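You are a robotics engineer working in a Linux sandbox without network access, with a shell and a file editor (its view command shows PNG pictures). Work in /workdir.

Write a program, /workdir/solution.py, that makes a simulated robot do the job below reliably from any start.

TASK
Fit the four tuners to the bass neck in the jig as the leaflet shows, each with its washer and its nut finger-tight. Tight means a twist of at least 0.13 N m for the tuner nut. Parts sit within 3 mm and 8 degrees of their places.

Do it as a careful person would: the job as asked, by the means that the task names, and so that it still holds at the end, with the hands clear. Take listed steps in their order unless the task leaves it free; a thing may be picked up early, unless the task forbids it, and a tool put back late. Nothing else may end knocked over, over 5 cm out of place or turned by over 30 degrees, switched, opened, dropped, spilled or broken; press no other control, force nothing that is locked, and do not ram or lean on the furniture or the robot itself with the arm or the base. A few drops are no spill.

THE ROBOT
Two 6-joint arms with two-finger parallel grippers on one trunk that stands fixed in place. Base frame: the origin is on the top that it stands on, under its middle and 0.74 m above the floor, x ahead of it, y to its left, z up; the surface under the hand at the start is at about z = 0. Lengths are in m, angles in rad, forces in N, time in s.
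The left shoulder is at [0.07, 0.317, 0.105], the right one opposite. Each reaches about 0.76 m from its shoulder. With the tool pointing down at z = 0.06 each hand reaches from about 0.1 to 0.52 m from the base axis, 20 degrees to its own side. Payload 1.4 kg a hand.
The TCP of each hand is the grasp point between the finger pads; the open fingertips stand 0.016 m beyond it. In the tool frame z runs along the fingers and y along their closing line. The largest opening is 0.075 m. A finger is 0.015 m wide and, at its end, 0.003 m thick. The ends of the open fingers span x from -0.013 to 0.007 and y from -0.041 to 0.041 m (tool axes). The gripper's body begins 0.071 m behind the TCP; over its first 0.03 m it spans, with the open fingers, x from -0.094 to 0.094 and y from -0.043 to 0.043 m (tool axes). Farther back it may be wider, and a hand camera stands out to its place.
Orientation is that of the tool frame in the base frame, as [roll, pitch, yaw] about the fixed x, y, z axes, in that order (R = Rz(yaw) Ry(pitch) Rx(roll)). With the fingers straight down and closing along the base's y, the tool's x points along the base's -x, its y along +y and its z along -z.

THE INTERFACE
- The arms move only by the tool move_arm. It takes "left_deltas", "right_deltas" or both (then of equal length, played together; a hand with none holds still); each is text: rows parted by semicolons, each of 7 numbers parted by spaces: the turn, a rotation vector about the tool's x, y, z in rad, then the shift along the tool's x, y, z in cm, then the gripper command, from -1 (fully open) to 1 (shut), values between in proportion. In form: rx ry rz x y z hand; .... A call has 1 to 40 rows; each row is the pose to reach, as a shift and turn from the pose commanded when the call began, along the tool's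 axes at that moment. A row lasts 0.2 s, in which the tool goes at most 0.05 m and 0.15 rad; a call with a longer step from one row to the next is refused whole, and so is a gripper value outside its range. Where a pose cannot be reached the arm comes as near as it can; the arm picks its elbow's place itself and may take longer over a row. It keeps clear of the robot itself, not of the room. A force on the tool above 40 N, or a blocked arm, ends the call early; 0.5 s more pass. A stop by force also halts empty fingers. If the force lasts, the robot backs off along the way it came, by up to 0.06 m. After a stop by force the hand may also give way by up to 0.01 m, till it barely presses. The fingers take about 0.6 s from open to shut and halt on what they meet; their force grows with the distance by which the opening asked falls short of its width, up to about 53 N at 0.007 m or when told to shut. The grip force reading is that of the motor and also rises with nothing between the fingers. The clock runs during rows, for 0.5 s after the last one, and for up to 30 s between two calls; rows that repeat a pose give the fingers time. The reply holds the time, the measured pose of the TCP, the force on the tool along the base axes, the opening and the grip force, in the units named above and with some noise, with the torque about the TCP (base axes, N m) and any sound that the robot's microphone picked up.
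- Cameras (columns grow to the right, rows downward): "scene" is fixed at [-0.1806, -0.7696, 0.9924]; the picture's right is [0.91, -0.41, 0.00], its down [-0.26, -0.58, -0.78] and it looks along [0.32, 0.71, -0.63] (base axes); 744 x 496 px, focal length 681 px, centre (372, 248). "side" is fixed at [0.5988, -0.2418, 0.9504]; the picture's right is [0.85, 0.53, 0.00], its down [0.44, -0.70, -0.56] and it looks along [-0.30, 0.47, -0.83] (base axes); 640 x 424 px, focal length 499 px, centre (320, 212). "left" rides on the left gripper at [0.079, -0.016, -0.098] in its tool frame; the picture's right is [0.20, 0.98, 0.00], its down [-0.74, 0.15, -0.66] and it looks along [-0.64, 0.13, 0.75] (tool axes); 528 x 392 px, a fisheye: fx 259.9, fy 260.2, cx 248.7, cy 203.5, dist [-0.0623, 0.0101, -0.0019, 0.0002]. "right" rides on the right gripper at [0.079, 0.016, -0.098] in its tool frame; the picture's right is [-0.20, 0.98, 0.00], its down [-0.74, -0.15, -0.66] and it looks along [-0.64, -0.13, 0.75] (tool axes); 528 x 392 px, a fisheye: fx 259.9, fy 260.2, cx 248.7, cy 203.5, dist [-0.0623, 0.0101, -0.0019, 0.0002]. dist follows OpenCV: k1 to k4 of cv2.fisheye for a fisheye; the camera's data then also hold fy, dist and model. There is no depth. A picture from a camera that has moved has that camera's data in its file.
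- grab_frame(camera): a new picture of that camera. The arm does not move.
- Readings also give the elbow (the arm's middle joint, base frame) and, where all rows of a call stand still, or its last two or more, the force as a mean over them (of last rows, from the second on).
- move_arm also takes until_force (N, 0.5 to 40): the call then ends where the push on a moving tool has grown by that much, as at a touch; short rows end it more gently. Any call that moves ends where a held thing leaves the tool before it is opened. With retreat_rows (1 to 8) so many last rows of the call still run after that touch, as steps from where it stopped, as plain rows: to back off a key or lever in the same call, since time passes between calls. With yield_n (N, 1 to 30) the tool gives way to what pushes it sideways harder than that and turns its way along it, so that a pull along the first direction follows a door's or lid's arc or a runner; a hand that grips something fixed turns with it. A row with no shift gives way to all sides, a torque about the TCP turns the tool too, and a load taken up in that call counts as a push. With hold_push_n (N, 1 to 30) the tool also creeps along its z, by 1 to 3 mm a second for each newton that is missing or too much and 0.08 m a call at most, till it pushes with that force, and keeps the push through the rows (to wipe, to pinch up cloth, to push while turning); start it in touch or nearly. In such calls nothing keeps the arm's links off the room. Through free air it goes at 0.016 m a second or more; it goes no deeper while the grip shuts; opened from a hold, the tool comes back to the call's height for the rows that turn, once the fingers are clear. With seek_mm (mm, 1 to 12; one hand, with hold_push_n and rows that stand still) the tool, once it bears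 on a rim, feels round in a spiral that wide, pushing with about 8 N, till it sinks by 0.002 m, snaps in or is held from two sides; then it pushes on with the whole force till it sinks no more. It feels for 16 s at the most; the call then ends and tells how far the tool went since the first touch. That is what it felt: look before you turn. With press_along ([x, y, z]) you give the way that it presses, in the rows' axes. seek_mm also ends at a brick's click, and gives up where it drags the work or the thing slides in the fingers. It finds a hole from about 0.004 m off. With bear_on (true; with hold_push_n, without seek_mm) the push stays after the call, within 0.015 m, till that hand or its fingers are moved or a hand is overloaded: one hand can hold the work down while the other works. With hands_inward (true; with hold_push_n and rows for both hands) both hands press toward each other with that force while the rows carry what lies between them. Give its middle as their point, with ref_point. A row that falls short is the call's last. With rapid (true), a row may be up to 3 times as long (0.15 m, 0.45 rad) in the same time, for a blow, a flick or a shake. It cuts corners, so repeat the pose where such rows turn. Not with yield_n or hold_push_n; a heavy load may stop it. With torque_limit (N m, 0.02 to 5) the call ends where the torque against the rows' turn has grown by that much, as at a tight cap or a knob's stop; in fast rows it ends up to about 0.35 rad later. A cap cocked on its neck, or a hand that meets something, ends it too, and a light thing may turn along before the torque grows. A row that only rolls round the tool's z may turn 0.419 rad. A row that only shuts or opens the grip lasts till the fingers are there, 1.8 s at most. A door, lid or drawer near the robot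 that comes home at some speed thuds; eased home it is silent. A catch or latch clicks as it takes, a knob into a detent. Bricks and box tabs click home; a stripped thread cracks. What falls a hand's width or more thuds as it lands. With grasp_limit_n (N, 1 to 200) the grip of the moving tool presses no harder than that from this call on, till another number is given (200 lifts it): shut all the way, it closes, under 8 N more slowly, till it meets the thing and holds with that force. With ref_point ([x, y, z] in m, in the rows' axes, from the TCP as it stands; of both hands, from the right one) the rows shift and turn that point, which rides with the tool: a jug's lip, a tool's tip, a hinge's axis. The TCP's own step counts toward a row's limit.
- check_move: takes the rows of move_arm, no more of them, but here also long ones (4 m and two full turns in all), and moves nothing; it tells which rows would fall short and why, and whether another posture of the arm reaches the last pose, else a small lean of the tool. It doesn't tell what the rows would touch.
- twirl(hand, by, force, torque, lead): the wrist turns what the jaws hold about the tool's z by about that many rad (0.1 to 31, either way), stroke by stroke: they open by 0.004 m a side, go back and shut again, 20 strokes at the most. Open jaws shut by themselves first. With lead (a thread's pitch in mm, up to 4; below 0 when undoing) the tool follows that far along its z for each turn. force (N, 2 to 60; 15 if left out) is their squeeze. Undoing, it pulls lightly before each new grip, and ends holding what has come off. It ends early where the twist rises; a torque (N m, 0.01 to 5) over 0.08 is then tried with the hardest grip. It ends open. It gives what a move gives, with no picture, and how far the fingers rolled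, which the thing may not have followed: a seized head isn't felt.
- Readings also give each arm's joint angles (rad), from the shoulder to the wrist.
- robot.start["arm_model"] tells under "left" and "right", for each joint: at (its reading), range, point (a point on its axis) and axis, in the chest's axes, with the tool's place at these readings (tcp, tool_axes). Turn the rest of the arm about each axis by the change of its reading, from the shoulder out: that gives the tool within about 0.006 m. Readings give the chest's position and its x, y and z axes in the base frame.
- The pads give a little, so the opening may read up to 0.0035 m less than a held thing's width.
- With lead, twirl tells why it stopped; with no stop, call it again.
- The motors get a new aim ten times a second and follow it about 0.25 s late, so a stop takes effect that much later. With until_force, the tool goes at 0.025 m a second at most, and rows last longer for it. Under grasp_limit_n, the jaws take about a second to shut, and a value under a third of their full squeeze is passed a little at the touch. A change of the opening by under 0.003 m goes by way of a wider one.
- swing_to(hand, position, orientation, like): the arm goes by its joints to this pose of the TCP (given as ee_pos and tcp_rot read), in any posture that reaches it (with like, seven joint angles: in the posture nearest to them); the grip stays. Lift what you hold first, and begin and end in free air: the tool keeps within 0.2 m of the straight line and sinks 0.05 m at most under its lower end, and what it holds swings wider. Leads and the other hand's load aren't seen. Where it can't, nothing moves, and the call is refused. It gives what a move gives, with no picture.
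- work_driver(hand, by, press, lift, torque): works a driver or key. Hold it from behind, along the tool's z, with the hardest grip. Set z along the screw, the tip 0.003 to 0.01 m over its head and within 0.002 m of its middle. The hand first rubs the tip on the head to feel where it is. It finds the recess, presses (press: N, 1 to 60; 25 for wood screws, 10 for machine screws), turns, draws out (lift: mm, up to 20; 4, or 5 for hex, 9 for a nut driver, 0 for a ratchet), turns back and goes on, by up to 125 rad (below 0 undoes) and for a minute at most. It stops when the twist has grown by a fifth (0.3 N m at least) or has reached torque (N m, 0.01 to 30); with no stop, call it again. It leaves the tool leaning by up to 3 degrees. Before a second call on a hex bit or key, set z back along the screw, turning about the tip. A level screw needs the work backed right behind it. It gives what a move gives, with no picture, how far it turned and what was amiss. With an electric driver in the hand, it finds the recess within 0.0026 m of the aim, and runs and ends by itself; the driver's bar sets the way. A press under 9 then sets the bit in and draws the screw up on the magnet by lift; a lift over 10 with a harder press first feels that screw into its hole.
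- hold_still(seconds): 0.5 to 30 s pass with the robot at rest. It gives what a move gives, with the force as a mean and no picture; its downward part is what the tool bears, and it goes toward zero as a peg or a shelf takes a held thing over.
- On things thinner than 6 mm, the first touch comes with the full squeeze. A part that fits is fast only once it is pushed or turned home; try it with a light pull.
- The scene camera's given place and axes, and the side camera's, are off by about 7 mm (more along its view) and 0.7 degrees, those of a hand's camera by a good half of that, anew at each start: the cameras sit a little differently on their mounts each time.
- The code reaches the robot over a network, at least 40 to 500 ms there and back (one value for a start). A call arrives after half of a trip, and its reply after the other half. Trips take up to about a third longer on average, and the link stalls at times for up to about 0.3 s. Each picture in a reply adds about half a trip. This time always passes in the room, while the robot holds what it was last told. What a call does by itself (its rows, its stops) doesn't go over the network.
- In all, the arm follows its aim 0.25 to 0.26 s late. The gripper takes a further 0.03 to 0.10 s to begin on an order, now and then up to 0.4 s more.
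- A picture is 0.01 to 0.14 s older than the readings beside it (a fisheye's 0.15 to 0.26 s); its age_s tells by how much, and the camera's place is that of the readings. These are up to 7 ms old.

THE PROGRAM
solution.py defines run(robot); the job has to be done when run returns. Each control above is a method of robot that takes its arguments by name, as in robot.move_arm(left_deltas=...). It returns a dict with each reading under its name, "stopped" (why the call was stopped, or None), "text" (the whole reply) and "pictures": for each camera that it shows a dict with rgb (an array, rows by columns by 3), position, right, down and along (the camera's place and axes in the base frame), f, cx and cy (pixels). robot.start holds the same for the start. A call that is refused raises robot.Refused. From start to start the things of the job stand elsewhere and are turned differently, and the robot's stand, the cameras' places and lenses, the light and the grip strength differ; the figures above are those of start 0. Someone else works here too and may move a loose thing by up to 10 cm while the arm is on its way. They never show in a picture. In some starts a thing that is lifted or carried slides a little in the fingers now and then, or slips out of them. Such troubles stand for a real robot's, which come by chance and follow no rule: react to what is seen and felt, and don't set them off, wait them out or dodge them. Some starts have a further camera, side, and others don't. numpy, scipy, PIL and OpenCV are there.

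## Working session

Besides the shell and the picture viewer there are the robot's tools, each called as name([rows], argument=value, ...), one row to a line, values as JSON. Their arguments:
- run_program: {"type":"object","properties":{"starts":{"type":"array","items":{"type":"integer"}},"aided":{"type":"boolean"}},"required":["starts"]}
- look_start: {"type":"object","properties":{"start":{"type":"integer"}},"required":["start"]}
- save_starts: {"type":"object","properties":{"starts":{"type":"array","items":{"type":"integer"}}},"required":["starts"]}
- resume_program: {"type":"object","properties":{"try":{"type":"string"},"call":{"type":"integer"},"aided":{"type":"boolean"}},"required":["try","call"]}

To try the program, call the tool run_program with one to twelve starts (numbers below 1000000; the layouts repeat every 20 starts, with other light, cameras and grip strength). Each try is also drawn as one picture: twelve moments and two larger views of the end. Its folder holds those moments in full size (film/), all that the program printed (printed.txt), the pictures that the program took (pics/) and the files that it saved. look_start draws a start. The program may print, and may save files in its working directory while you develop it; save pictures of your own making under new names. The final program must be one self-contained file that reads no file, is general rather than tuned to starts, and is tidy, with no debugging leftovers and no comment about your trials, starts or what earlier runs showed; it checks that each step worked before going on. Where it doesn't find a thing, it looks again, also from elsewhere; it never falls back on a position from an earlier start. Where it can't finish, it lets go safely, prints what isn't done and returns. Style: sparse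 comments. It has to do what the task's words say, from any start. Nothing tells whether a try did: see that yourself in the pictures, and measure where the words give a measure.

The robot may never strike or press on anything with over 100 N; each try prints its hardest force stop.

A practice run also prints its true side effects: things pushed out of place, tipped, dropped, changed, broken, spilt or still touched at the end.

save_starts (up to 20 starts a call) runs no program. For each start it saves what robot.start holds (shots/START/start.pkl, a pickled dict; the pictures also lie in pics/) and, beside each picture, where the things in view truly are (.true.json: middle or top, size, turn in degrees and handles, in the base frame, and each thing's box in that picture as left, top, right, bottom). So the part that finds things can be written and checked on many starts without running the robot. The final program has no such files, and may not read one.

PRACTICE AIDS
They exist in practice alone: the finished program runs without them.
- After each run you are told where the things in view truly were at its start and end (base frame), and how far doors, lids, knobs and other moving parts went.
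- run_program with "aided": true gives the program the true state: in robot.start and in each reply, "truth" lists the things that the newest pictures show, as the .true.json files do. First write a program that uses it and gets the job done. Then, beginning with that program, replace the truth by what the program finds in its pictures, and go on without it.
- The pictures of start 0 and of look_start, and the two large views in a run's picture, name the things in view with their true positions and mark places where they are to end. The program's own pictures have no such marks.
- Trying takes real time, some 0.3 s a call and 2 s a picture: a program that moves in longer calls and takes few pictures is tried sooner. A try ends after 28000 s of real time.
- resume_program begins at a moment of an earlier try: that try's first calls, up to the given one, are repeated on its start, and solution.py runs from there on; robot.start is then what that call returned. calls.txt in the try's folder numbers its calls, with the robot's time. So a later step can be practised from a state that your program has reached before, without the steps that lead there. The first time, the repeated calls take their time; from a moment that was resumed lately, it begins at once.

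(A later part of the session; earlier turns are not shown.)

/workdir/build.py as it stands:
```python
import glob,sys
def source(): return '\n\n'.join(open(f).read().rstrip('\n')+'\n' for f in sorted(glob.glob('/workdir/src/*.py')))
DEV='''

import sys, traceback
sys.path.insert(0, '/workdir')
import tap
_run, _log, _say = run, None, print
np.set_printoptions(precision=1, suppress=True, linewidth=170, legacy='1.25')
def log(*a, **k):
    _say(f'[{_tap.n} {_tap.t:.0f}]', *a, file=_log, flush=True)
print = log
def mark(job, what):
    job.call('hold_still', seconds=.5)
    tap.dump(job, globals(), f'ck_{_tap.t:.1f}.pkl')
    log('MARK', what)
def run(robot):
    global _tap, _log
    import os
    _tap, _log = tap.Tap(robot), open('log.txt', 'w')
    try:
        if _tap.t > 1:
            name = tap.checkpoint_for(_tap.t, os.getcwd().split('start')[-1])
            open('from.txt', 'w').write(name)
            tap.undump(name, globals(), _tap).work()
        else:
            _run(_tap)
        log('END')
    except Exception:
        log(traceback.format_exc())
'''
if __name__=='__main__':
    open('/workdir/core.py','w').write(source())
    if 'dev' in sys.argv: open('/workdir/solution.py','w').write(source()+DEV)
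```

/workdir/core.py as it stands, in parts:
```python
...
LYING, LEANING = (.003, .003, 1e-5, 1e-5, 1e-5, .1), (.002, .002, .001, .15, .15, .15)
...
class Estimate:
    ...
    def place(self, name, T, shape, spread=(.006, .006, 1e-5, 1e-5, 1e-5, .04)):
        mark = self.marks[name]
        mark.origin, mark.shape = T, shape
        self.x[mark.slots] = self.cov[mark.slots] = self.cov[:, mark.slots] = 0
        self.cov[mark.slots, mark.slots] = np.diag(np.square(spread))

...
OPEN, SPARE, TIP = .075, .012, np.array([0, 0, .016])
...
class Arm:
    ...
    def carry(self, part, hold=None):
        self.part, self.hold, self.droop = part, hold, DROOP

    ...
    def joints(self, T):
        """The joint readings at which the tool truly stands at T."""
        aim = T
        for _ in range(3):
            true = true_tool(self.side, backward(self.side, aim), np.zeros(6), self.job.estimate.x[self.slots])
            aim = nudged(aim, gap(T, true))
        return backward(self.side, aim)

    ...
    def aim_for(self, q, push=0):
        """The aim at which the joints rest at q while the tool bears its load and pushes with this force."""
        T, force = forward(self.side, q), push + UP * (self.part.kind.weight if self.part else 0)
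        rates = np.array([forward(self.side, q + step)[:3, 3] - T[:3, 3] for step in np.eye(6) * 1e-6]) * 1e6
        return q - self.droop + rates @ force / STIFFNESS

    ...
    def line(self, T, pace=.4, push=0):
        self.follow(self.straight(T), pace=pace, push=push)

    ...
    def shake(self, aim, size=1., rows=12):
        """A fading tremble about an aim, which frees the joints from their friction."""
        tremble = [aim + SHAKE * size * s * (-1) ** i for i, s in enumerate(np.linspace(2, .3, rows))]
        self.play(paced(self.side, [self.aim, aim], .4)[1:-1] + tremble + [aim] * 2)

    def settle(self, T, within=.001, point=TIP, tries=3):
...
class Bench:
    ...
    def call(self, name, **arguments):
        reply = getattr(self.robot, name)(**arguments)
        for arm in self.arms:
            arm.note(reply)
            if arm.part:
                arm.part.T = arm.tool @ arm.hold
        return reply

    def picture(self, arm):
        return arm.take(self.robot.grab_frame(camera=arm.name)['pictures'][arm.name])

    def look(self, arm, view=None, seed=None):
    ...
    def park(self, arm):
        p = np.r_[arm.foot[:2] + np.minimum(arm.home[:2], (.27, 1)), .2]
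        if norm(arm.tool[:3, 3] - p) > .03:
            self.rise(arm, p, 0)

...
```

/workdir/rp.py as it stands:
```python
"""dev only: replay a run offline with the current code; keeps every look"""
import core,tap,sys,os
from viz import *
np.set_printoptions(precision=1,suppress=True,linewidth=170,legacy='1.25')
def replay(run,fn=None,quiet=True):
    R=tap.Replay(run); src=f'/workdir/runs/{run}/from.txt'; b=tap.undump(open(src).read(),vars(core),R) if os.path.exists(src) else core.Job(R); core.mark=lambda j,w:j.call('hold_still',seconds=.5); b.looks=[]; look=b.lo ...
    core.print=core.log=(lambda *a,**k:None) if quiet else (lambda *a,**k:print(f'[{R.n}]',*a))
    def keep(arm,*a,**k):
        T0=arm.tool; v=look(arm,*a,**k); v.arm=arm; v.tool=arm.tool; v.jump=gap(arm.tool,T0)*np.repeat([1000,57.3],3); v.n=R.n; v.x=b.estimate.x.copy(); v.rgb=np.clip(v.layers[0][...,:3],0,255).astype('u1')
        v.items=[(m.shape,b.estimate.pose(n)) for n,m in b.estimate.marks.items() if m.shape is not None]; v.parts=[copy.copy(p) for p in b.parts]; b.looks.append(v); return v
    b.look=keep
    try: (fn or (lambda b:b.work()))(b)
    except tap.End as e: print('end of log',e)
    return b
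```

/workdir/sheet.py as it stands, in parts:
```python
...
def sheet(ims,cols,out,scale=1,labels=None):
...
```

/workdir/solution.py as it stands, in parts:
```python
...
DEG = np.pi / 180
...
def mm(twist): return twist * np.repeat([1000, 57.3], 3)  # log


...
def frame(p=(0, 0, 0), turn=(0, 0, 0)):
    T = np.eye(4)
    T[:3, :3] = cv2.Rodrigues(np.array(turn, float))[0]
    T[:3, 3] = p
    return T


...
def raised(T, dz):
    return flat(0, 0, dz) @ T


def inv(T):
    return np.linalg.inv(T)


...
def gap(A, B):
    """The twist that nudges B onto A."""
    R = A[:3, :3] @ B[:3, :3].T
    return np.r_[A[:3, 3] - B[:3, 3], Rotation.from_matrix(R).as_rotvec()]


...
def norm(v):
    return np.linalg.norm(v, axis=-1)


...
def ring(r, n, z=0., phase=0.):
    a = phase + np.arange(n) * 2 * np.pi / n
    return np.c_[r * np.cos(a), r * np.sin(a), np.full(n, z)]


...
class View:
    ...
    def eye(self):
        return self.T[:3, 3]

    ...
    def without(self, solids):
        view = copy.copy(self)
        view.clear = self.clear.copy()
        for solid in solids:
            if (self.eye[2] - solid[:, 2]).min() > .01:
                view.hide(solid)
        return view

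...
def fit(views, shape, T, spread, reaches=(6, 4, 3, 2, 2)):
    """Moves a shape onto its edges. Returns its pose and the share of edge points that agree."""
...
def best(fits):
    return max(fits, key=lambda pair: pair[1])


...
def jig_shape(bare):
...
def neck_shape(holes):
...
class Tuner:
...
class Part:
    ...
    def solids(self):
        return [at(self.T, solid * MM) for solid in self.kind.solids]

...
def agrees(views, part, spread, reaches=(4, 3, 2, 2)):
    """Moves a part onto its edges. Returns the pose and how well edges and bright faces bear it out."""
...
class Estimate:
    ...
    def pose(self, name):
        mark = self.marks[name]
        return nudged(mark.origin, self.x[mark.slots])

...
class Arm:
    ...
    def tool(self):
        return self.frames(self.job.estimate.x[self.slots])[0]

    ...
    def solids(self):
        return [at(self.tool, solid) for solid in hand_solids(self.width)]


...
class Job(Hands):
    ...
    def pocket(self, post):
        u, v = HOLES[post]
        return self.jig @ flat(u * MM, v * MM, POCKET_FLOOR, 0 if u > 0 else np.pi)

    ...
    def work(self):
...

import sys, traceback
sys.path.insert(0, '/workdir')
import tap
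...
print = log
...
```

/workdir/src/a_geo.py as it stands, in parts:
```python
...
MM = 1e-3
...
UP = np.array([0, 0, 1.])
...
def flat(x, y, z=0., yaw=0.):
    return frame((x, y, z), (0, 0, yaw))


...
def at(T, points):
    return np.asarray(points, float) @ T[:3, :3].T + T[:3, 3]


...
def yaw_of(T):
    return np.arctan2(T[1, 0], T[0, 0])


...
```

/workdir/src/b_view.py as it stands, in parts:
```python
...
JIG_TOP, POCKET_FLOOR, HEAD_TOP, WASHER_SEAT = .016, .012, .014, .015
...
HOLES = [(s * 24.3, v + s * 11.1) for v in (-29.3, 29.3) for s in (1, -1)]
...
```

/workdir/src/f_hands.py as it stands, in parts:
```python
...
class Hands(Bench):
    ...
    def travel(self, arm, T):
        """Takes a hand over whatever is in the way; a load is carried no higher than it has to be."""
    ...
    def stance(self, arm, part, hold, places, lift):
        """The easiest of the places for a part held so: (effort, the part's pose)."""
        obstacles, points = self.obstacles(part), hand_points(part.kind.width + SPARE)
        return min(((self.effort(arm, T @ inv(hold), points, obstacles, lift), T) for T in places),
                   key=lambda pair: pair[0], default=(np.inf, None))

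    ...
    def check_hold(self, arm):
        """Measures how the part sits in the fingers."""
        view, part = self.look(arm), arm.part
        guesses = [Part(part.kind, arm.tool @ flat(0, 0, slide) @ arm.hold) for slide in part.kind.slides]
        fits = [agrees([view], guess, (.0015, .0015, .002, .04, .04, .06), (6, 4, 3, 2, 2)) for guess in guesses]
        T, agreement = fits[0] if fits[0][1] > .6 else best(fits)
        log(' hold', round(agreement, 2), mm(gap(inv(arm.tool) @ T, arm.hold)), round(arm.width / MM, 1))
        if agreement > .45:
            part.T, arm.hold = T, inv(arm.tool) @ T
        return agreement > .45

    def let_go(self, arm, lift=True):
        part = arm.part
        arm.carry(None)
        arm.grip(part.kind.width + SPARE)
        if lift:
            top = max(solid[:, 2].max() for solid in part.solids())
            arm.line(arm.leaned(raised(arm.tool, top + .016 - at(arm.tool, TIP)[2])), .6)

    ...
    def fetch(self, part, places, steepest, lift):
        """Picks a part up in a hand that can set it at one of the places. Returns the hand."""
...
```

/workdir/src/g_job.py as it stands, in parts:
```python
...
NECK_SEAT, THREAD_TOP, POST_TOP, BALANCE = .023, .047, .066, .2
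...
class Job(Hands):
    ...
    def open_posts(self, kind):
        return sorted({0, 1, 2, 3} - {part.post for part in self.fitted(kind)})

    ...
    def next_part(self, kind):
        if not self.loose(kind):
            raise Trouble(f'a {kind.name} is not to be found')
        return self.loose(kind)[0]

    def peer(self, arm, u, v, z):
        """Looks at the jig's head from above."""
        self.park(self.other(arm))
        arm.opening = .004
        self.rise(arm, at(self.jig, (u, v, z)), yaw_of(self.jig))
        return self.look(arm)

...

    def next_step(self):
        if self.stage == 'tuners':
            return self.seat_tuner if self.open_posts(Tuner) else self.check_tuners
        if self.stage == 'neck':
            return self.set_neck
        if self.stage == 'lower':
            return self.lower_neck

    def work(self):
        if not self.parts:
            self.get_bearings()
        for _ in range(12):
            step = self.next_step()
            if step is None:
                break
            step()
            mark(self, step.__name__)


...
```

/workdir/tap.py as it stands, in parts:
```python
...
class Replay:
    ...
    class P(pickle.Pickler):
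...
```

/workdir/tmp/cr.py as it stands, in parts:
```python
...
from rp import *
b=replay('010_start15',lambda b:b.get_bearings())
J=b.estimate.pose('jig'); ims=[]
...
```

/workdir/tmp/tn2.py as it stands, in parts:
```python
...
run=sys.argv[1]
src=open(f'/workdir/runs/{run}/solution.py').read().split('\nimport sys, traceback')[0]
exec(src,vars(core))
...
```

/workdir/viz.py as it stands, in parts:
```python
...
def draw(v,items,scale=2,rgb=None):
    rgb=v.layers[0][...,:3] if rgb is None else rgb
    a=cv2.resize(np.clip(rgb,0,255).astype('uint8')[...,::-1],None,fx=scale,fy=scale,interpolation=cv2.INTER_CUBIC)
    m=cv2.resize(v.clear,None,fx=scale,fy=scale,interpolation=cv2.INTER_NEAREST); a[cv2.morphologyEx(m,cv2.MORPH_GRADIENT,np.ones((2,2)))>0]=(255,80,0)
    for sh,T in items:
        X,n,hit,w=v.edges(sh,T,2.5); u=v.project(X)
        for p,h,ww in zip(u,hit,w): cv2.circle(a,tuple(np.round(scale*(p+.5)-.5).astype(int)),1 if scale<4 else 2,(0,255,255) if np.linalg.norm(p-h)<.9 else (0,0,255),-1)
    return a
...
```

```bash
cd /workdir; for s in 15 16 2; do echo == $s; grep -E " in |home|hold|tuner [0-3]|level|neck (left|right|grasp)|Error|Trouble|MARK" runs/013_start$s/log.txt | cut -c1-170; done
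```

```text
== 15
[28 50]  confirm tuner 0.89 [ 0.5 -0.6 -0.   0.   0.   0.7]
[30 54]  grip tuner 12.7 [ 0.4 -0.1  1.4] [-1.3  1.1  1.6]
[38 75]  confirm tuner 0.53 [-0.5  1.1  0.  -0.   0.  -0.5]
[40 78]  grip tuner 12.6 [0.2 0.8 2.2] [0.3 0.6 2. ]
[43 86]  hold 0.68 [-1.3  0.5 -2.  -0.1  1.1 -0.4] 12.6
[45 92]  in 1 [-1.   1.   0.1  0.2  0.1 -0.4] [1.5 0.3 3.4]
[46 94]  in 1 [-1.1 -0.5  0.2 -0.5 -0.1 -0.3] [-3.2  0.4 -0.4]
[47 96]  in 1 [-0.6 -2.   0.3 -0.6  0.3  0.1] [ 1.1  0.6 -0.2]
[48 99]  home 1 [-0.4 -1.9  0.7 -0.6 -0.   0.1] [ 1.3 -0.5  2. ]
[51 103] MARK seat_tuner
[54 110]  confirm tuner 0.8 [ 0.2 -0.5  0.   0.   0.   0.7]
[56 114]  grip tuner 12.7 [ 0.9 -1.2  0.9] [-0.8 -0.   1. ]
[64 134]  confirm tuner 0.7 [ 0.3 -1.1  0.  -0.   0.   0.7]
[66 138]  grip tuner 12.6 [-1.4  0.4  2.2] [-0.1  0.3  2. ]
[69 146]  hold 0.72 [ 0.4  0.5 -3.3 -0.3  0.3 -0.5] 12.6
[72 155]  in 1 [-1.   1.2  1.5  0.3  0.4 -0.2] [-0.5  0.2  3.3]
[73 157]  in 1 [ 0.1 -0.3  2.4 -0.7 -0.3 -0.4] [-3.6  0.   1.7]
[74 159]  in 1 [ 2.1 -1.6  3.2 -0.6  0.  -0.3] [0.7 0.7 3.5]
[75 162]  home 3 [ 2.2 -1.7  3.4 -0.4 -0.3  0.1] [-1.  -0.3  1.5]
[78 166] MARK seat_tuner
[81 174]  confirm tuner 0.84 [-0.1 -0.4  0.  -0.  -0.   0.2]
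[83 177]  grip tuner 12.7 [0.6 1.1 1.1] [0.  0.2 1.1]
[91 197]  confirm tuner 0.75 [-0.5 -0.1  0.  -0.   0.  -1.2]
[93 201]  grip tuner 12.7 [0.6 0.2 1.8] [0.7 0.8 2.5]
[96 207]  hold 0.77 [-0.1  0.4 -0.8  0.9 -0.8  0.6] 12.7
[99 216]  in 1 [-0.8  0.4 -0.4  0.  -0.1  0.1] [-0.1  0.7  4.1]
[100 218]  in 1 [-1.6  2.  -0.2 -0.1 -0.   0.4] [ 0.8 -0.4  0.1]
[101 220]  in 1 [-0.6 -0.8  0.3 -0.3  0.1  0. ] [-1.5 -2.   2.7]
[102 223]  home 2 [-0.2 -0.5  0.5 -0.1 -0.1 -0.2] [-0.4 -0.1  1.7]
[105 227] MARK seat_tuner
[108 235]  confirm tuner 0.8 [ 0.4 -0.4 -0.  -0.   0.  -0.5]
[110 239]  grip tuner 12.6 [0.9 0.3 0.7] [-0.3 -0.1  2.4]
[118 260]  confirm tuner 0.87 [-0.5 -1.6 -0.   0.  -0.  -0.9]
[120 264]  grip tuner 12.6 [0.3 0.1 1.7] [0.5 0.7 3.1]
[123 270]  hold 0.75 [-0.5  0.7 -0.6  0.5  0.   0.2] 12.5
[126 279]  in 1 [-0.6  0.3  0.3  0.  -0.1 -0. ] [0.8 0.7 2.6]
[127 281]  in 1 [ 0.1  1.9 -0.2 -0.1 -0.3  0.3] [ 2.7  0.1 -0.4]
[128 284]  in 1 [ 0.7 -0.2  0.4 -0.1  0.2 -0.1] [ 0.1 -0.9  2.2]
[129 286]  home 0 [ 1.1  0.1  0.6 -0.  -0.2 -0.1] [1.2 0.4 2.5]
[132 291] MARK seat_tuner
[136 296]  tuner 1 0.47 [-0.2  0.8 -0.3 -0.8 -0.3 -1.6] 0.47 [-0.2  0.8 -0.3 -0.8 -0.3 -1.6]
[136 296]  tuner 2 0.93 [-0.4  0.3  0.4 -0.1 -0.   0.4] 0.91 [-0.3  0.4  0.3  0.1 -0.2  0.3]
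[136 296]  tuner 3 0.79 [-0.5 -2.1  2.1 -9.4  1.1 -0.9] 0.78 [-0.5 -0.7  0.5 -0.8  0.2 -0.6]
[136 296]  tuner 0 0.95 [-0.1 -0.1  0.5  0.3  0.6  0.6] 0.9 [-0.  -0.2  0.2  0.1  0.3  0.6]
[137 298] MARK check_tuners
[141 306]  grip tuner 12.7 [-0.5 -0.4  0. ] [1.2 0.2 2.6]
[144 310]  hold 0.82 [-1.1  1.2 -0.4 -0.7 -1.3  3.3] 12.7
[146 316]  in -1 [ 0.5  0.   0.6 -0.1  0.2  0.1] [ 0.6 -0.2  2.7]
[147 317]  in -1 [-0.6 -1.4  1.8 -0.4  0.2 -0.2] [-2.2 -2.5 -0.5]
[148 320]  in -1 [-0.3 -0.2  2.6 -0.4  0.2 -0.3] [0.9 1.7 1.8]
[149 323]  home 3 [-0.4 -0.8  2.5  0.   0.  -0.3] [1.9 0.8 3.7]
[152 327] MARK seat_tuner
[156 333]  tuner 1 0.47 [-0.5  0.1  2.4  1.8  1.8 -1.3] 0.44 [-0.4 -0.4  0.3 -1.2  0.3 -0.5]
[156 333]  tuner 2 0.93 [-0.2  0.5  0.3 -0.1  0.   0.4] 0.89 [-0.1  0.6  0.1  0.1 -0.3  0.3]
[156 333]  tuner 3 0.78 [-1.1 -2.2  2.4 -7.2  3.7  0.9] 0.76 [-0.8 -1.   0.3 -0.7 -0.2  0. ]
[156 333]  tuner 0 0.94 [ 0.1 -0.4 -0.1  0.3  0.3  1.1] 0.91 [ 0.2 -0.5 -0.4  0.3 -0.1  1.1]
[157 335] MARK check_tuners
[161 343]  grip tuner 12.8 [-0.2 -1.2  0.7] [-1.1 -0.8  3.3]
[164 347]  hold 0.88 [-0.1  0.4 -1.1 -0.5  1.1  2.3] 12.6
[166 353]  in -1 [-0.3 -0.7  1.5 -0.2  0.3 -0.1] [0.3 0.3 3.7]
[167 355]  in -1 [-0.4 -1.6  1.8 -0.1  0.1  0. ] [-2.  -1.7 -0.9]
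[168 357]  in -1 [-0.   0.1  3.2 -0.3  0.2 -0.3] [0.8 1.3 0. ]
[169 360]  home 3 [-0.4 -0.4  2.7  0.   0.3 -0.2] [0.7 1.3 2.5]
[172 364] MARK seat_tuner
[176 370]  grip tuner 12.7 [-0.8  0.8  0.5] [-0.5  0.3  1.8]
[179 374]  hold 0.87 [-0.4 -0.4 -1.8 -0.6 -0.9  0.1] 12.7
[181 380]  in 1 [-1.1  0.2  2.3 -0.1  0.3  0. ] [ 2.2 -0.5  4.8]
[182 382]  in 1 [-1.5  0.8  0.8 -0.3  0.2 -0.4] [-3.1  1.1  2.2]
[183 384]  in 1 [-0.5 -1.2  2.2 -0.4  0.4 -0.2] [1.2 0.2 3.9]
[184 387]  home 1 [-0.6 -0.6  2.4 -0.5  0.  -0. ] [ 1.3 -1.3  3.3]
[187 391] MARK seat_tuner
[191 397]  tuner 1 0.46 [-0.6 -2.   1.2 -5.9 -3.5 -2.8] 0.44 [-0.8  0.1  0.2 -0.7  0.3 -0.5]
[191 397]  tuner 2 0.94 [-0.1  0.5  0.3  0.   0.1  0.5] 0.92 [-0.   0.6  0.1  0.4 -0.4  0.2]
[191 397]  tuner 3 0.77 [-0.9 -2.   1.8 -7.8  2.4  1.3] 0.74 [-0.7 -1.   0.3 -0.7  0.   1.1]
[191 397]  tuner 0 0.91 [ 0.  -0.5 -0.   0.2  0.3  1. ] 0.89 [ 0.2 -0.5 -0.4  0.3 -0.1  1. ]
[192 399] MARK check_tuners
[196 407]  grip tuner 12.9 [ 1.  -0.8  0.5] [-0.5 -0.7  2.6]
[199 411]  hold 0.88 [-0.3  0.7 -2.  -1.2  0.9  2.9] 12.9
[201 417]  in -1 [ 0.4 -0.5  2.  -0.2  0.3  0. ] [0.  0.9 3.1]
[202 418]  in -1 [ 0.  -1.6  1.4 -0.2  0.   0. ] [-2.7 -3.  -1. ]
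[203 421]  in -1 [-0.6  0.5  2.3 -0.2  0.3 -0.4] [1.1 0.7 1.6]
[204 424]  home 3 [-0.7 -0.3  2.4  0.1  0.1 -0.1] [1.4 0.4 1.3]
[207 428] MARK seat_tuner
[211 435]  grip tuner 12.6 [-0.1 -0.9  1.2] [ 0.6 -0.2  3.4]
[214 439]  hold 0.59 [ 0.1  0.8 -2.5 -1.  -0.4 -2.4] 12.6
[216 445]  in -1 [-0.8 -0.9  1.3 -0.4  0.2 -0.3] [1.7 0.9 3.8]
[217 447]  in -1 [ 0.4 -1.2  0.2  0.1 -0.2  0.2] [-2.5 -2.2 -1.1]
[218 449]  in -1 [-0.2  0.8  2.6  0.1  0.2 -0.1] [0.9 1.4 3.5]
[219 452]  home 1 [ 0.  -0.3  2.8  0.4  0.   0.2] [0.6 0.4 2.6]
[222 456] MARK seat_tuner
== 16
[28 50]  confirm tuner 0.88 [-0.2  0.9 -0.   0.   0.   0.8]
[30 53]  grip tuner 12.4 [-0.4 -0.1 -0. ] [-0.2  0.6  1. ]
[40 80]  confirm tuner 0.92 [-1.1 -0.6  0.  -0.  -0.   1.1]
[43 87]  grip tuner 12.5 [0.7 1.3 2.2] [0.4 0.8 0.9]
[46 93]  hold 0.68 [-0.2 -0.7  0.  -0.4  1.4 -0. ] 12.5
[49 102]  in 1 [-0.4  0.1 -0.1 -0.1  0.3 -0.1] [ 1.  -0.1  4. ]
[50 104]  in 1 [-1.4  0.5 -0.5 -0.5 -0.2 -0.4] [-3.4  1.2 -0.5]
[51 107]  in 1 [ 0.2 -1.5  0.  -0.4  0.  -0.2] [1.4 1.5 1.6]
[52 109]  home 3 [ 0.  -1.   0.3 -0.4 -0.3 -0.2] [1.1 0.9 1. ]
[55 113] MARK seat_tuner
[58 122]  confirm tuner 0.8 [-0.3  0.6 -0.  -0.   0.  -0.3]
[60 125]  grip tuner 12.7 [0.9 0.6 1.9] [0.4 0.2 2.3]
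[71 158]  confirm tuner 0.83 [-2.1  0.1  0.  -0.  -0.   2.5]
[74 165]  grip tuner 12.7 [0.1 0.7 1. ] [ 0.1 -0.8 -0.1]
[77 173]  hold 0.89 [ 0.3 -0.  -1.2  0.  -0.2  1.8] 12.7
[79 179]  in 1 [-2.  -0.1  0.7 -0.1  0.4 -0.1] [ 0.1 -0.3  3.6]
[80 180]  in 1 [-1.   0.   0.6 -0.2 -0.1 -0.3] [-1.7  0.7 -0.6]
[81 183]  in 1 [-0.3 -1.4  1.1 -0.2  0.3 -0.2] [0.8 0.6 1.8]
[82 186]  home 1 [-0.3 -1.1  1.5 -0.3  0.  -0.2] [0.1 0.8 1.5]
[85 190] MARK seat_tuner
[88 197]  confirm tuner 0.76 [-0.6  0.4 -0.  -0.   0.   0.2]
[90 200]  grip tuner 12.5 [0.3 0.6 1.3] [ 0.3 -0.2  2.3]
[98 220]  confirm tuner 0.81 [-1.3 -1.   0.  -0.   0.   0.9]
[100 224]  grip tuner 12.6 [ 0.2 -0.1  1.2] [-0.6 -1.5  0.7]
[103 230]  hold 0.59 [-1.1 -0.8 -1.  -1.   0.1  0.2] 12.6
[105 236]  in 1 [-0.5  1.  -0.8  0.1 -0.   0.1] [ 0.3 -0.7  2. ]
[106 237]  in 1 [-0.5  0.8  0.4 -0.1 -0.2  0.4] [ 0.8 -2.5 -1.1]
[107 240]  in 1 [ 0.8 -0.7  0.  -0.4 -0.2  0.5] [-0.8 -2.8  0.1]
[108 243]  home 2 [ 1.7 -0.8 -0.1 -0.3 -0.4 -0.2] [ 0.2  0.1 -0.6]
[111 247] MARK seat_tuner
[114 254]  confirm tuner 0.58 [ 5.9  2.3  0.   0.   0.  -0.2]
[117 262]  grip tuner 12.9 [ 0.5 -0.4 -0.2] [0.8 0.1 0.6]
[126 289]  confirm tuner 0.9 [-2.4  0.9 -0.  -0.   0.   2.1]
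[129 296]  grip tuner 12.4 [0.3 0.3 1.4] [-0.2 -0.3  0.2]
[132 302]  hold 0.95 [-0.2 -0.3 -1.  -0.4  0.5 -0.1] 12.4
[136 315]  in 1 [-1.3 -0.2  0.  -0.   0.2  0.1] [-1.1  1.3  3.4]
[137 316]  in 1 [-0.3  2.2  0.2  0.3 -0.1  0.5] [ 0.3 -1.2  1.1]
[138 319]  in 1 [ 0.  -0.3  0.1  0.1  0.   0.4] [0.  0.  2.7]
[139 322]  home 0 [ 0.6 -0.3  0.7  0.1 -0.2  0. ] [-1.3  0.2  0.6]
[142 326] MARK seat_tuner
[146 333]  tuner 0 0.85 [-0.7 -1.1  2.  -1.7  2.3  1.7] 0.8 [ 0.1 -0.2 -0.1  0.2 -0.   0.6]
[146 333]  tuner 3 0.85 [ 0.1 -1.5  1.1 -3.1 -1.8 -2.4] 0.8 [-0.3 -0.9  0.5 -0.9  0.6 -1.5]
[146 333]  tuner 1 0.75 [-0.4  2.  -0.6  1.2 -0.1 -3.1] 0.75 [-0.4  2.  -0.6  1.2 -0.1 -3.1]
[146 333]  tuner 2 0.94 [-0.2  1.   0.5  0.7 -0.2 -0.9] 0.94 [-0.2  1.   0.5  0.7 -0.2 -0.9]
[147 335] MARK check_tuners
[149 338] neck grasp -0.6981317007977318 [ -0.  205.5  21.1] 19.999999999999993
[157 353]  neck left 0.86 [-2.2 -0.2 -0.4  0.  -0.1 -0.2] on jig [221.8 -33.8  32.1  -0.4  -0.7   0.9] [-4.2  2.4 -3.5]
[159 356]  neck left 0.81 [-0.1 -0.1 -0.  -0.  -0.  -0.1] on jig [109.5   2.6  51.4   0.2   0.2  -0.2] [ 2.7 -2.2 -2.8]
[161 360]  neck left 0.81 [ 0.1  0.  -0.   0.1 -0.   0.1] on jig [-1.5  2.7 86.3  0.4  0.   0.1] [ 0.9 -2.  -2.8]
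[162 362] MARK set_neck
[163 362]  neck right 0.87 [ 0.1 -0.7  0.1 -0.3  1.2  0. ] on jig [-1.4  1.7 87.8 -0.   1.2  0.1] [ 2.3 -1.9 -2.5]
[163 362] level 0.072
[166 370]  neck right 0.8 [ 0.6 -0.  -0.2 -0.1  0.2  0. ] on jig [-2.4  1.6 69.5  0.2  0.5 -0.1] [ 0.2 -1.  -3.3]
[169 377]  neck right 0.81 [-0.8 -0.6  0.1 -0.  -0.2 -0. ] on jig [-1.4 -0.4 71.   0.1 -0.2  0. ] [ 0.4 -0.6 -2.9]
[172 384]  neck right 0.8 [ 0.3  0.   0.1  0.  -0.1  0.1] on jig [-0.7 -0.2 71.1  0.1  0.  -0.1] [ 1.  -0.2 -3.5]
[172 384] level 0.06
[175 392]  neck right 0.86 [ 0.4  0.3  0.1 -0.1 -0.  -0.1] on jig [-1.7  0.9 58.8  0.1  0.  -0.3] [ 0.8  0.6 -3.2]
[175 392] level 0.051
[178 400]  neck right 0.84 [-0.7 -0.8 -0.6  0.   0.1 -0.1] on jig [-1.2 -1.5 50.5  0.   0.1 -0.2] [-0.3  0.2 -3.9]
[181 407]  neck right 0.86 [-0.  -0.1  0.3  0.  -0.   0.1] on jig [-0.1  0.9 49.1  0.3  0.1  0.2] [-0.3 -0.3 -4. ]
[181 407] level 0.042
[184 414]  neck right 0.85 [-0.3 -0.7  0.2 -0.8 -0.2 -0. ] on jig [ 0.3 -1.6 48.8 -1.4 -0.1 -0.1] [-0.4  0.6 -3.6]
[187 422]  neck right 0.82 [ 0.5 -0.1 -0.  -0.6 -0.2  0.2] on jig [-0.  -0.1 41.4 -0.3 -0.1 -0.1] [ 0.  -0.6 -3.4]
[187 422] level 0.032
[189 426]  neck right 0.79 [ 0.5  0.4 -0.  -0.1 -0.2 -0.1] on jig [-0.5  0.3 29.4  0.1 -0.  -0.1] [ 0.4  0.4 -3.9]
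[189 426] level 0.022
[192 433]  neck right 0.73 [-1.  -0.9  0.2  0.   0.2 -0.1] on jig [ 0.5 -1.5 26.1 -0.3  0.   0.1] [ 0.6 -1.5  0.2]
[195 441]  neck right 0.73 [ 0.2  0.1 -0.1  0.2 -0.  -0. ] on jig [ 0.4 -1.3 26.3 -0.4 -0.   0.1] [ 0.6 -1.3  2.1]
[200 445] MARK lower_neck
== 2
[28 59]  confirm tuner 0.0 [0. 0. 0. 0. 0. 0.]
  File "solution.py", line 1459, in run
  File "solution.py", line 1434, in run
  File "solution.py", line 1429, in work
  File "solution.py", line 1297, in seat_tuner
    arm = self.fetch(part, [self.pocket(post) for post in posts], 10, .03)
  File "solution.py", line 1237, in fetch
  File "solution.py", line 1209, in shift
  File "solution.py", line 1142, in pick
    raise Trouble(f'a {kind.name} is no longer where it was')
<run_path>.Trouble: a tuner is no longer where it was
```

```bash
cd /workdir && cat > tmp/ck.py <<'E'
import sys; sys.path.insert(0,'/workdir')
from rp import *
ims=[]
for run,ns in (('013_start15',(134,136)),('013_start16',(144,146))):
    src=open(f'/workdir/runs/{run}/solution.py').read().split('\nimport sys, traceback')[0]
    exec(src,vars(core))
    b=replay(run)
    for v in b.looks:
        if v.n in ns:
            a=draw(v,[(core.Tuner.shape,b.pocket(k)) for k in range(4)],2)
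            ims.append(a[:460,150:900])
sheet(ims,2,'v/a.png')
E
python tmp/ck.py
```

```text
(no output)
```

View /workdir/v/a.png

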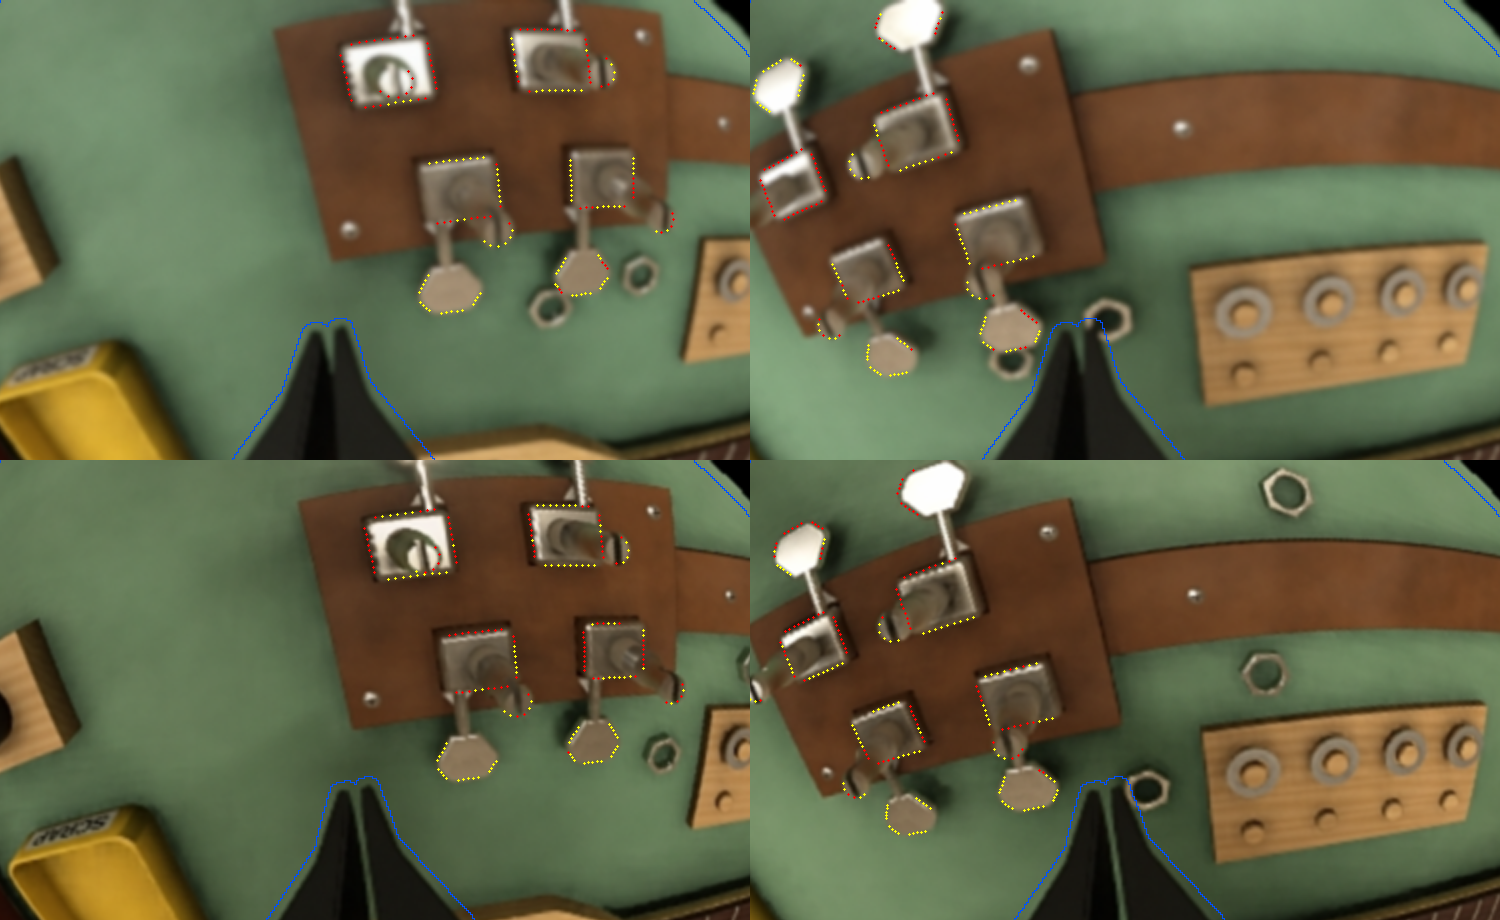

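```bash
cd /workdir && cat > tmp/tn3.py <<'E'
import sys; sys.path.insert(0,'/workdir')
import pickle,itertools
from rp import *
for run in ('010_start16','010_start15'):
    src=open(f'/workdir/runs/{run}/solution.py').read().split('\nimport sys, traceback')[0]
    exec(src,vars(core))
    b=replay(run); J=b.estimate.pose('jig')
    V=[v for v in b.looks if v.arm is b.right and v.n>30 and norm(v.tool[:2,3]-J[:2,3])<.07]
    for post in (1,3):
        W=[v for v in V if any(p.post==post for p in v.parts)]; P=b.pocket(post)
        ray=lambda v:(v.eye-P[:3,3])/norm(v.eye-P[:3,3])
        for vs in sorted(itertools.combinations(W,2),key=lambda w:ray(w[0])@ray(w[1]))[:3]:
            vs=[v.without([s for p in v.parts if p.post!=post for s in p.solids()]) for v in vs]
            G=[P]+[P@frame((-y/50,x/50,.002),(x,y,0)) for x,y,_ in ring(.13,8)]
            F=[core.agrees(vs,core.Part(core.Tuner,T),(.001,.001,.001,.03,.03,.04),(4,3,2,2,2)) for T in G]
            T,a=best(F)
            print(post,round(np.arccos(ray(vs[0])@ray(vs[1]))/DEG),round(F[0][1],2),mm(gap(inv(P)@F[0][0],np.eye(4))),round(a,2),mm(gap(inv(P)@T,np.eye(4))))
E
python tmp/tn3.py
cat > tmp/nk3.py <<'E'
import sys; sys.path.insert(0,'/workdir')
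from rp import *
V=[]
def fn(b):
    pic=b.picture
    def keep(arm):
        v=pic(arm); v.rgb=np.clip(v.layers[0][...,:3],0,255).astype('u1'); V.append((b.robot.n,arm,v.without(arm.solids()))); return v
    b.picture=keep
    b.work()
exec(open(f'/workdir/runs/013_start16/solution.py').read().split('\nimport sys, traceback')[0],vars(core))
b=replay('013_start16',fn); ims=[]
for n,arm,v in V[-2:]:
    T,a=fit([v],neck_shape(False),raised(b.jig,.024),(.005,.005,.01,.05,.03,.03),(8,6,4,3,2,2)); print(arm.name,round(a,2),mm(gap(inv(b.jig)@T,np.eye(4))))
    ims.append(draw(v,[(neck_shape(False),T),(jig_shape(False),b.jig)],2)[:520])
sheet(ims,1,'v/a.png')
E
python tmp/nk3.py
```

```text
1 37 0.49 [-1.3 -0.8  0.3  0.8 -0.5  1.1] 0.87 [-2.8  0.2  2.5  0.3  7.2 -0.6]
1 35 0.46 [-1.4 -0.7  0.7  0.9 -0.3  0.9] 0.78 [-2.9  1.   3.   4.6  5.8 -0.6]
1 34 0.63 [-1.5  0.7 -0.5  1.1  2.  -0.2] 0.73 [-2.6 -0.1  2.9  0.1  6.9  0.4]
3 36 0.55 [-1.  -1.5  0.3  1.2  1.   0.8] 0.55 [-1.  -1.5  0.3  1.2  1.   0.8]
3 35 0.39 [-0.8 -0.7 -0.3  0.4  0.2 -0.2] 0.47 [-1.9 -2.6  1.9 -4.5  5.8 -0.4]
3 34 0.51 [-0.9 -1.5  0.4  0.5 -0.1  0.8] 0.54 [-2.5 -1.   1.9  0.4  7.9 -0.8]
1 23 0.43 [-0.   0.2  0.1 -1.4  0.2 -0.3] 0.78 [-4.2 -0.6  2.6 -0.9  7.7  0.6]
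1 22 0.42 [-0.   0.2  0.1 -1.4  0.2 -0.3] 0.89 [-4.2 -0.6  2.6 -1.   7.7  0.6]
1 19 0.39 [-0.2  0.2 -0.  -1.5  0.4 -0.1] 0.74 [-3.9 -0.6  2.9 -0.8  7.3  0.5]
3 6 0.21 [-1.4  1.1 -0.5 -0.2  0.6  0.2] 0.3 [-2.3 -0.4  2.3 -0.3  6.9  1.6]
3 5 0.04 [-0.  -0.2  0.1  0.   0.   0.5] 0.32 [-2.8  1.8  2.3  4.4  4.6 -0.2]
3 4 0.18 [-1.5  0.4 -0.5  0.2  0.7  1. ] 0.32 [-2.2 -0.1  2.3 -0.4  6.8  1.2]
right 0.98 [ 0.1 -1.5 25.9 -0.3  0.3  0. ]
left 0.91 [ 2.2  1.2 23.   0.3 -0.9  0.2]
```

View /workdir/v/a.png

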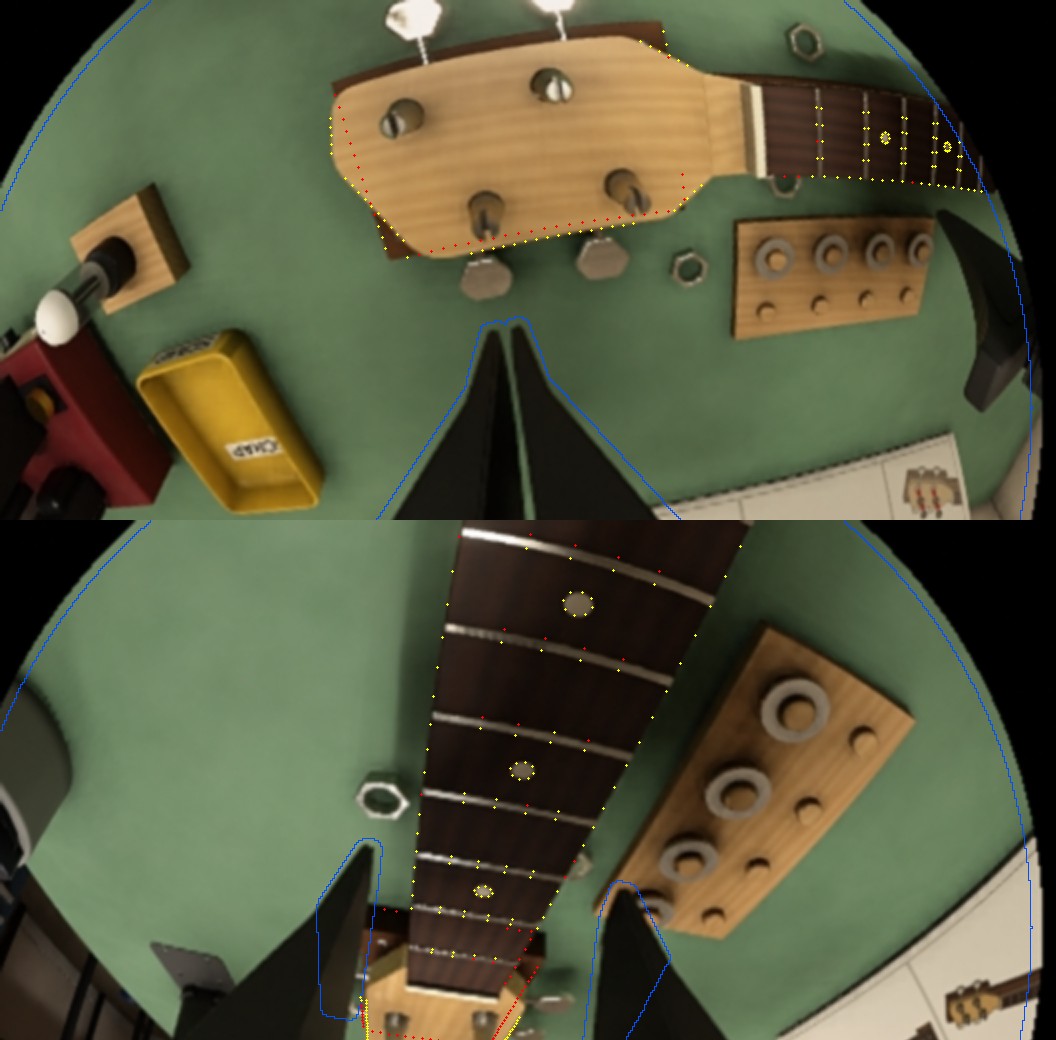

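```bash
cd /workdir
cat > tmp/ed.py <<'E'
def sub(f,*pairs):
    f='/workdir/src/'+f; s=open(f).read()
    for a,b in pairs:
        assert s.count(a)==1,(f,a,s.count(a))
        s=s.replace(a,b)
    open(f,'w').write(s)
def between(f,a,b,new):
    f='/workdir/src/'+f; s=open(f).read(); i=s.index(a); j=s.index(b,i) if b else len(s)
    open(f,'w').write(s[:i]+new+s[j:])
E
python - <<'E'
import sys; sys.path.insert(0,'tmp')
from ed import *
between('g_job.py','    def next_step(self):','    def work(self):','''    def check_neck(self):
        estimate = self.estimate
        estimate.marks['jig'].shape = None
        estimate.place('neck', raised(self.jig, NECK_SEAT + .002), neck_shape(False), (.001, .001, .002, .01, .01, .005))
        self.look(self.right)
        self.park(self.left)
        for v in (-.05, .06):
            self.peer(self.right, .01, v, .13)
            log(' neck at', mm(gap(inv(self.jig) @ estimate.pose('neck'), np.eye(4))))

    def on_post(self, post, z, yaw=0.):
        """The pose on a post at a height over the headstock."""
        return self.estimate.pose('neck') @ flat(*np.array(HOLES[post]) * MM, HEAD_TOP + z, yaw)

    def over_post(self, kind):
        """Brings a washer or a nut down a free post to just above its thread."""
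        part, posts = self.next_part(kind), self.open_posts(kind)
        places = {post: [self.on_post(post, .002, yaw) for yaw in np.arange(0, 360, 15) * DEG] for post in posts}
        arm = self.fetch(part, places[posts[0]], 0, .045)
        post = posts[0]
        yaw = yaw_of(inv(self.on_post(post, 0)) @ self.stance(arm, part, arm.hold, places[post], .045)[1])
        self.travel(arm, self.on_post(post, .04, yaw) @ inv(arm.hold))
        self.check_hold(arm)
        arm.settle(self.on_post(post, .034, yaw) @ inv(arm.hold), .0012, arm.hold[:3, 3])
        arm.line(self.on_post(post, .015, yaw) @ inv(arm.hold), .25)
        log(' post', post, mm(gap(part.T, self.on_post(post, .015, yaw))), arm.force)
        arm.settle(self.on_post(post, .012, yaw) @ inv(arm.hold), .0007, arm.hold[:3, 3])
        return arm, part, post, yaw

    def fit_washer(self):
        arm, part, post, yaw = self.over_post(Washer)
        arm.shake(arm.aim_for(arm.joints(self.on_post(post, .005, yaw) @ inv(arm.hold))))
        log(' down', mm(gap(part.T, self.on_post(post, 0, yaw))), arm.force)
        self.let_go(arm, False)
        arm.line(raised(arm.tool, .04), .5)
        part.T, part.post = self.on_post(post, 0), post
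        view = self.look(arm).without(self.solids(part))
        T, agreement = agrees([view], part, LEANING)
        log(' washer', post, round(agreement, 2), mm(gap(T, part.T)))

    def fit_nut(self):
        arm, part, post, yaw = self.over_post(Nut)
        self.picture(arm)
        arm.shake(arm.aim_for(arm.joints(self.on_post(post, .008, yaw) @ inv(arm.hold)), -3 * UP))
        log(' down', mm(gap(part.T, self.on_post(post, 0, yaw))), arm.force)
        self.picture(arm)
        self.stage = 'twirl'

    def turn_nut(self):
        arm = self.fitter
        part, post = arm.part, self.open_posts(Nut)[0]
        arm.carry(None)
        for k in range(4):
            reply = self.call('twirl', hand=arm.name, by=(3, 6.3, 12, 12)[k], torque=.2, lead=1)
            log(' twirl', at(inv(self.on_post(post, 0)) @ arm.tool, TIP) / MM, arm.force, arm.width / MM, reply['stopped'],
                [line for line in reply['text'].split('\\n') if not line.startswith(('left_', 'right_', 'chest', 'time'))])
            arm.aim = arm.q.copy()
            self.picture(arm)
        self.stage = 'end'

    def next_step(self):
        if self.stage == 'tuners':
            return self.seat_tuner if self.open_posts(Tuner) else self.check_tuners
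        if self.stage == 'neck':
            return self.set_neck
        if self.stage == 'lower':
            return self.lower_neck
        if self.stage == 'washers':
            if self.estimate.marks['jig'].shape is not None:
                return self.check_neck
            return self.fit_washer if self.open_posts(Washer) else self.fit_nut
        if self.stage == 'twirl':
            return self.turn_nut

''')
sub('f_hands.py',("""        fits = [agrees([view], guess, (.0015, .0015, .002, .04, .04, .06), (6, 4, 3, 2, 2)) for guess in guesses]
""","""        fits = [agrees([view], guess, (.0015, .0015, z, .04, .04, .06), (6, 4, 3, 2, 2))
                for guess, z in zip(guesses, [.0007] + [.002] * 4)]
"""))
E
python build.py dev
```

```text
(no output)
```

resume_program(try="013_start16", call=200)

```text
start 16: the program ran to its end; ended at 947 s after 149 calls; force stops 0; side effects: bass neck is still touched; picture: runs/014_start16/film.png
truly, at the start (base frame, m): bass neck middle [0.473, -0.016, 0.016], turned -89.0 degrees; bass tuner middle [0.376, 0.358, 0.027], turned -88.0 degrees; tuner washer middle [0.338, 0.075, 0.016], turned 90.0 degrees; bass tuner middle [0.352, 0.273, 0.027], turned -88.0 degrees; tuner washer middle [0.338, 0.035, 0.016], turned 90.0 degrees; bass tuner middle [0.305, 0.148, 0.027], turned -156.0 degrees; tuner washer middle [0.338, -0.005, 0.016], turned 90.0 degrees; bass tuner middle [0.535, 0.319, 0.027], turned 25.0 degrees; tuner washer middle [0.338, -0.045, 0.016], turned 90.0 degrees; tuner nut middle [0.296, -0.034, 0.004], turned 172.0 degrees; tuner nut middle [0.272, 0.387, 0.004], turned 148.0 degrees; tuner nut middle [0.344, -0.093, 0.004], turned -166.0 degrees; tuner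 nut middle [0.216, -0.015, 0.004], turned 96.0 degrees; scrap tray middle [0.392, -0.395, 0.016], turned -90.0 degrees; blown tube middle [0.247, -0.405, 0.052], turned -90.0 degrees; tube rest middle [0.247, -0.405, 0.01], turned -90.0 degrees
truly, at the end (base frame, m): bass neck middle [0.256, 0.016, 0.04], turned -90.0 degrees; bass tuner middle [0.301, -0.137, 0.039], turned -90.0 degrees; tuner washer middle [0.233, -0.154, 0.039], turned 23.0 degrees; bass tuner middle [0.212, -0.206, 0.039], turned 90.0 degrees; tuner washer middle [0.281, -0.131, 0.039], turned 10.0 degrees; bass tuner middle [0.212, -0.148, 0.039], turned 90.0 degrees; tuner washer middle [0.232, -0.212, 0.039], turned 124.0 degrees; bass tuner middle [0.301, -0.195, 0.039], turned -90.0 degrees; tuner washer middle [0.281, -0.189, 0.039], turned 48.0 degrees; tuner nut middle [0.296, -0.034, 0.004], turned 172.0 degrees; tuner nut middle [0.272, 0.387, 0.004], turned 148.0 degrees; tuner nut middle [0.281, -0.19, 0.049], turned 60.0 degrees; tuner nut middle [0.216, -0.015, 0.004], turned 96.0 degrees; blown tube middle [0.247, -0.405, 0.052], turned -90.0 degrees; tube rest middle [0.247, -0.405, 0.01], turned -90.0 degrees; scrap tray middle [0.392, -0.395, 0.016], turned -90.0 degrees
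```

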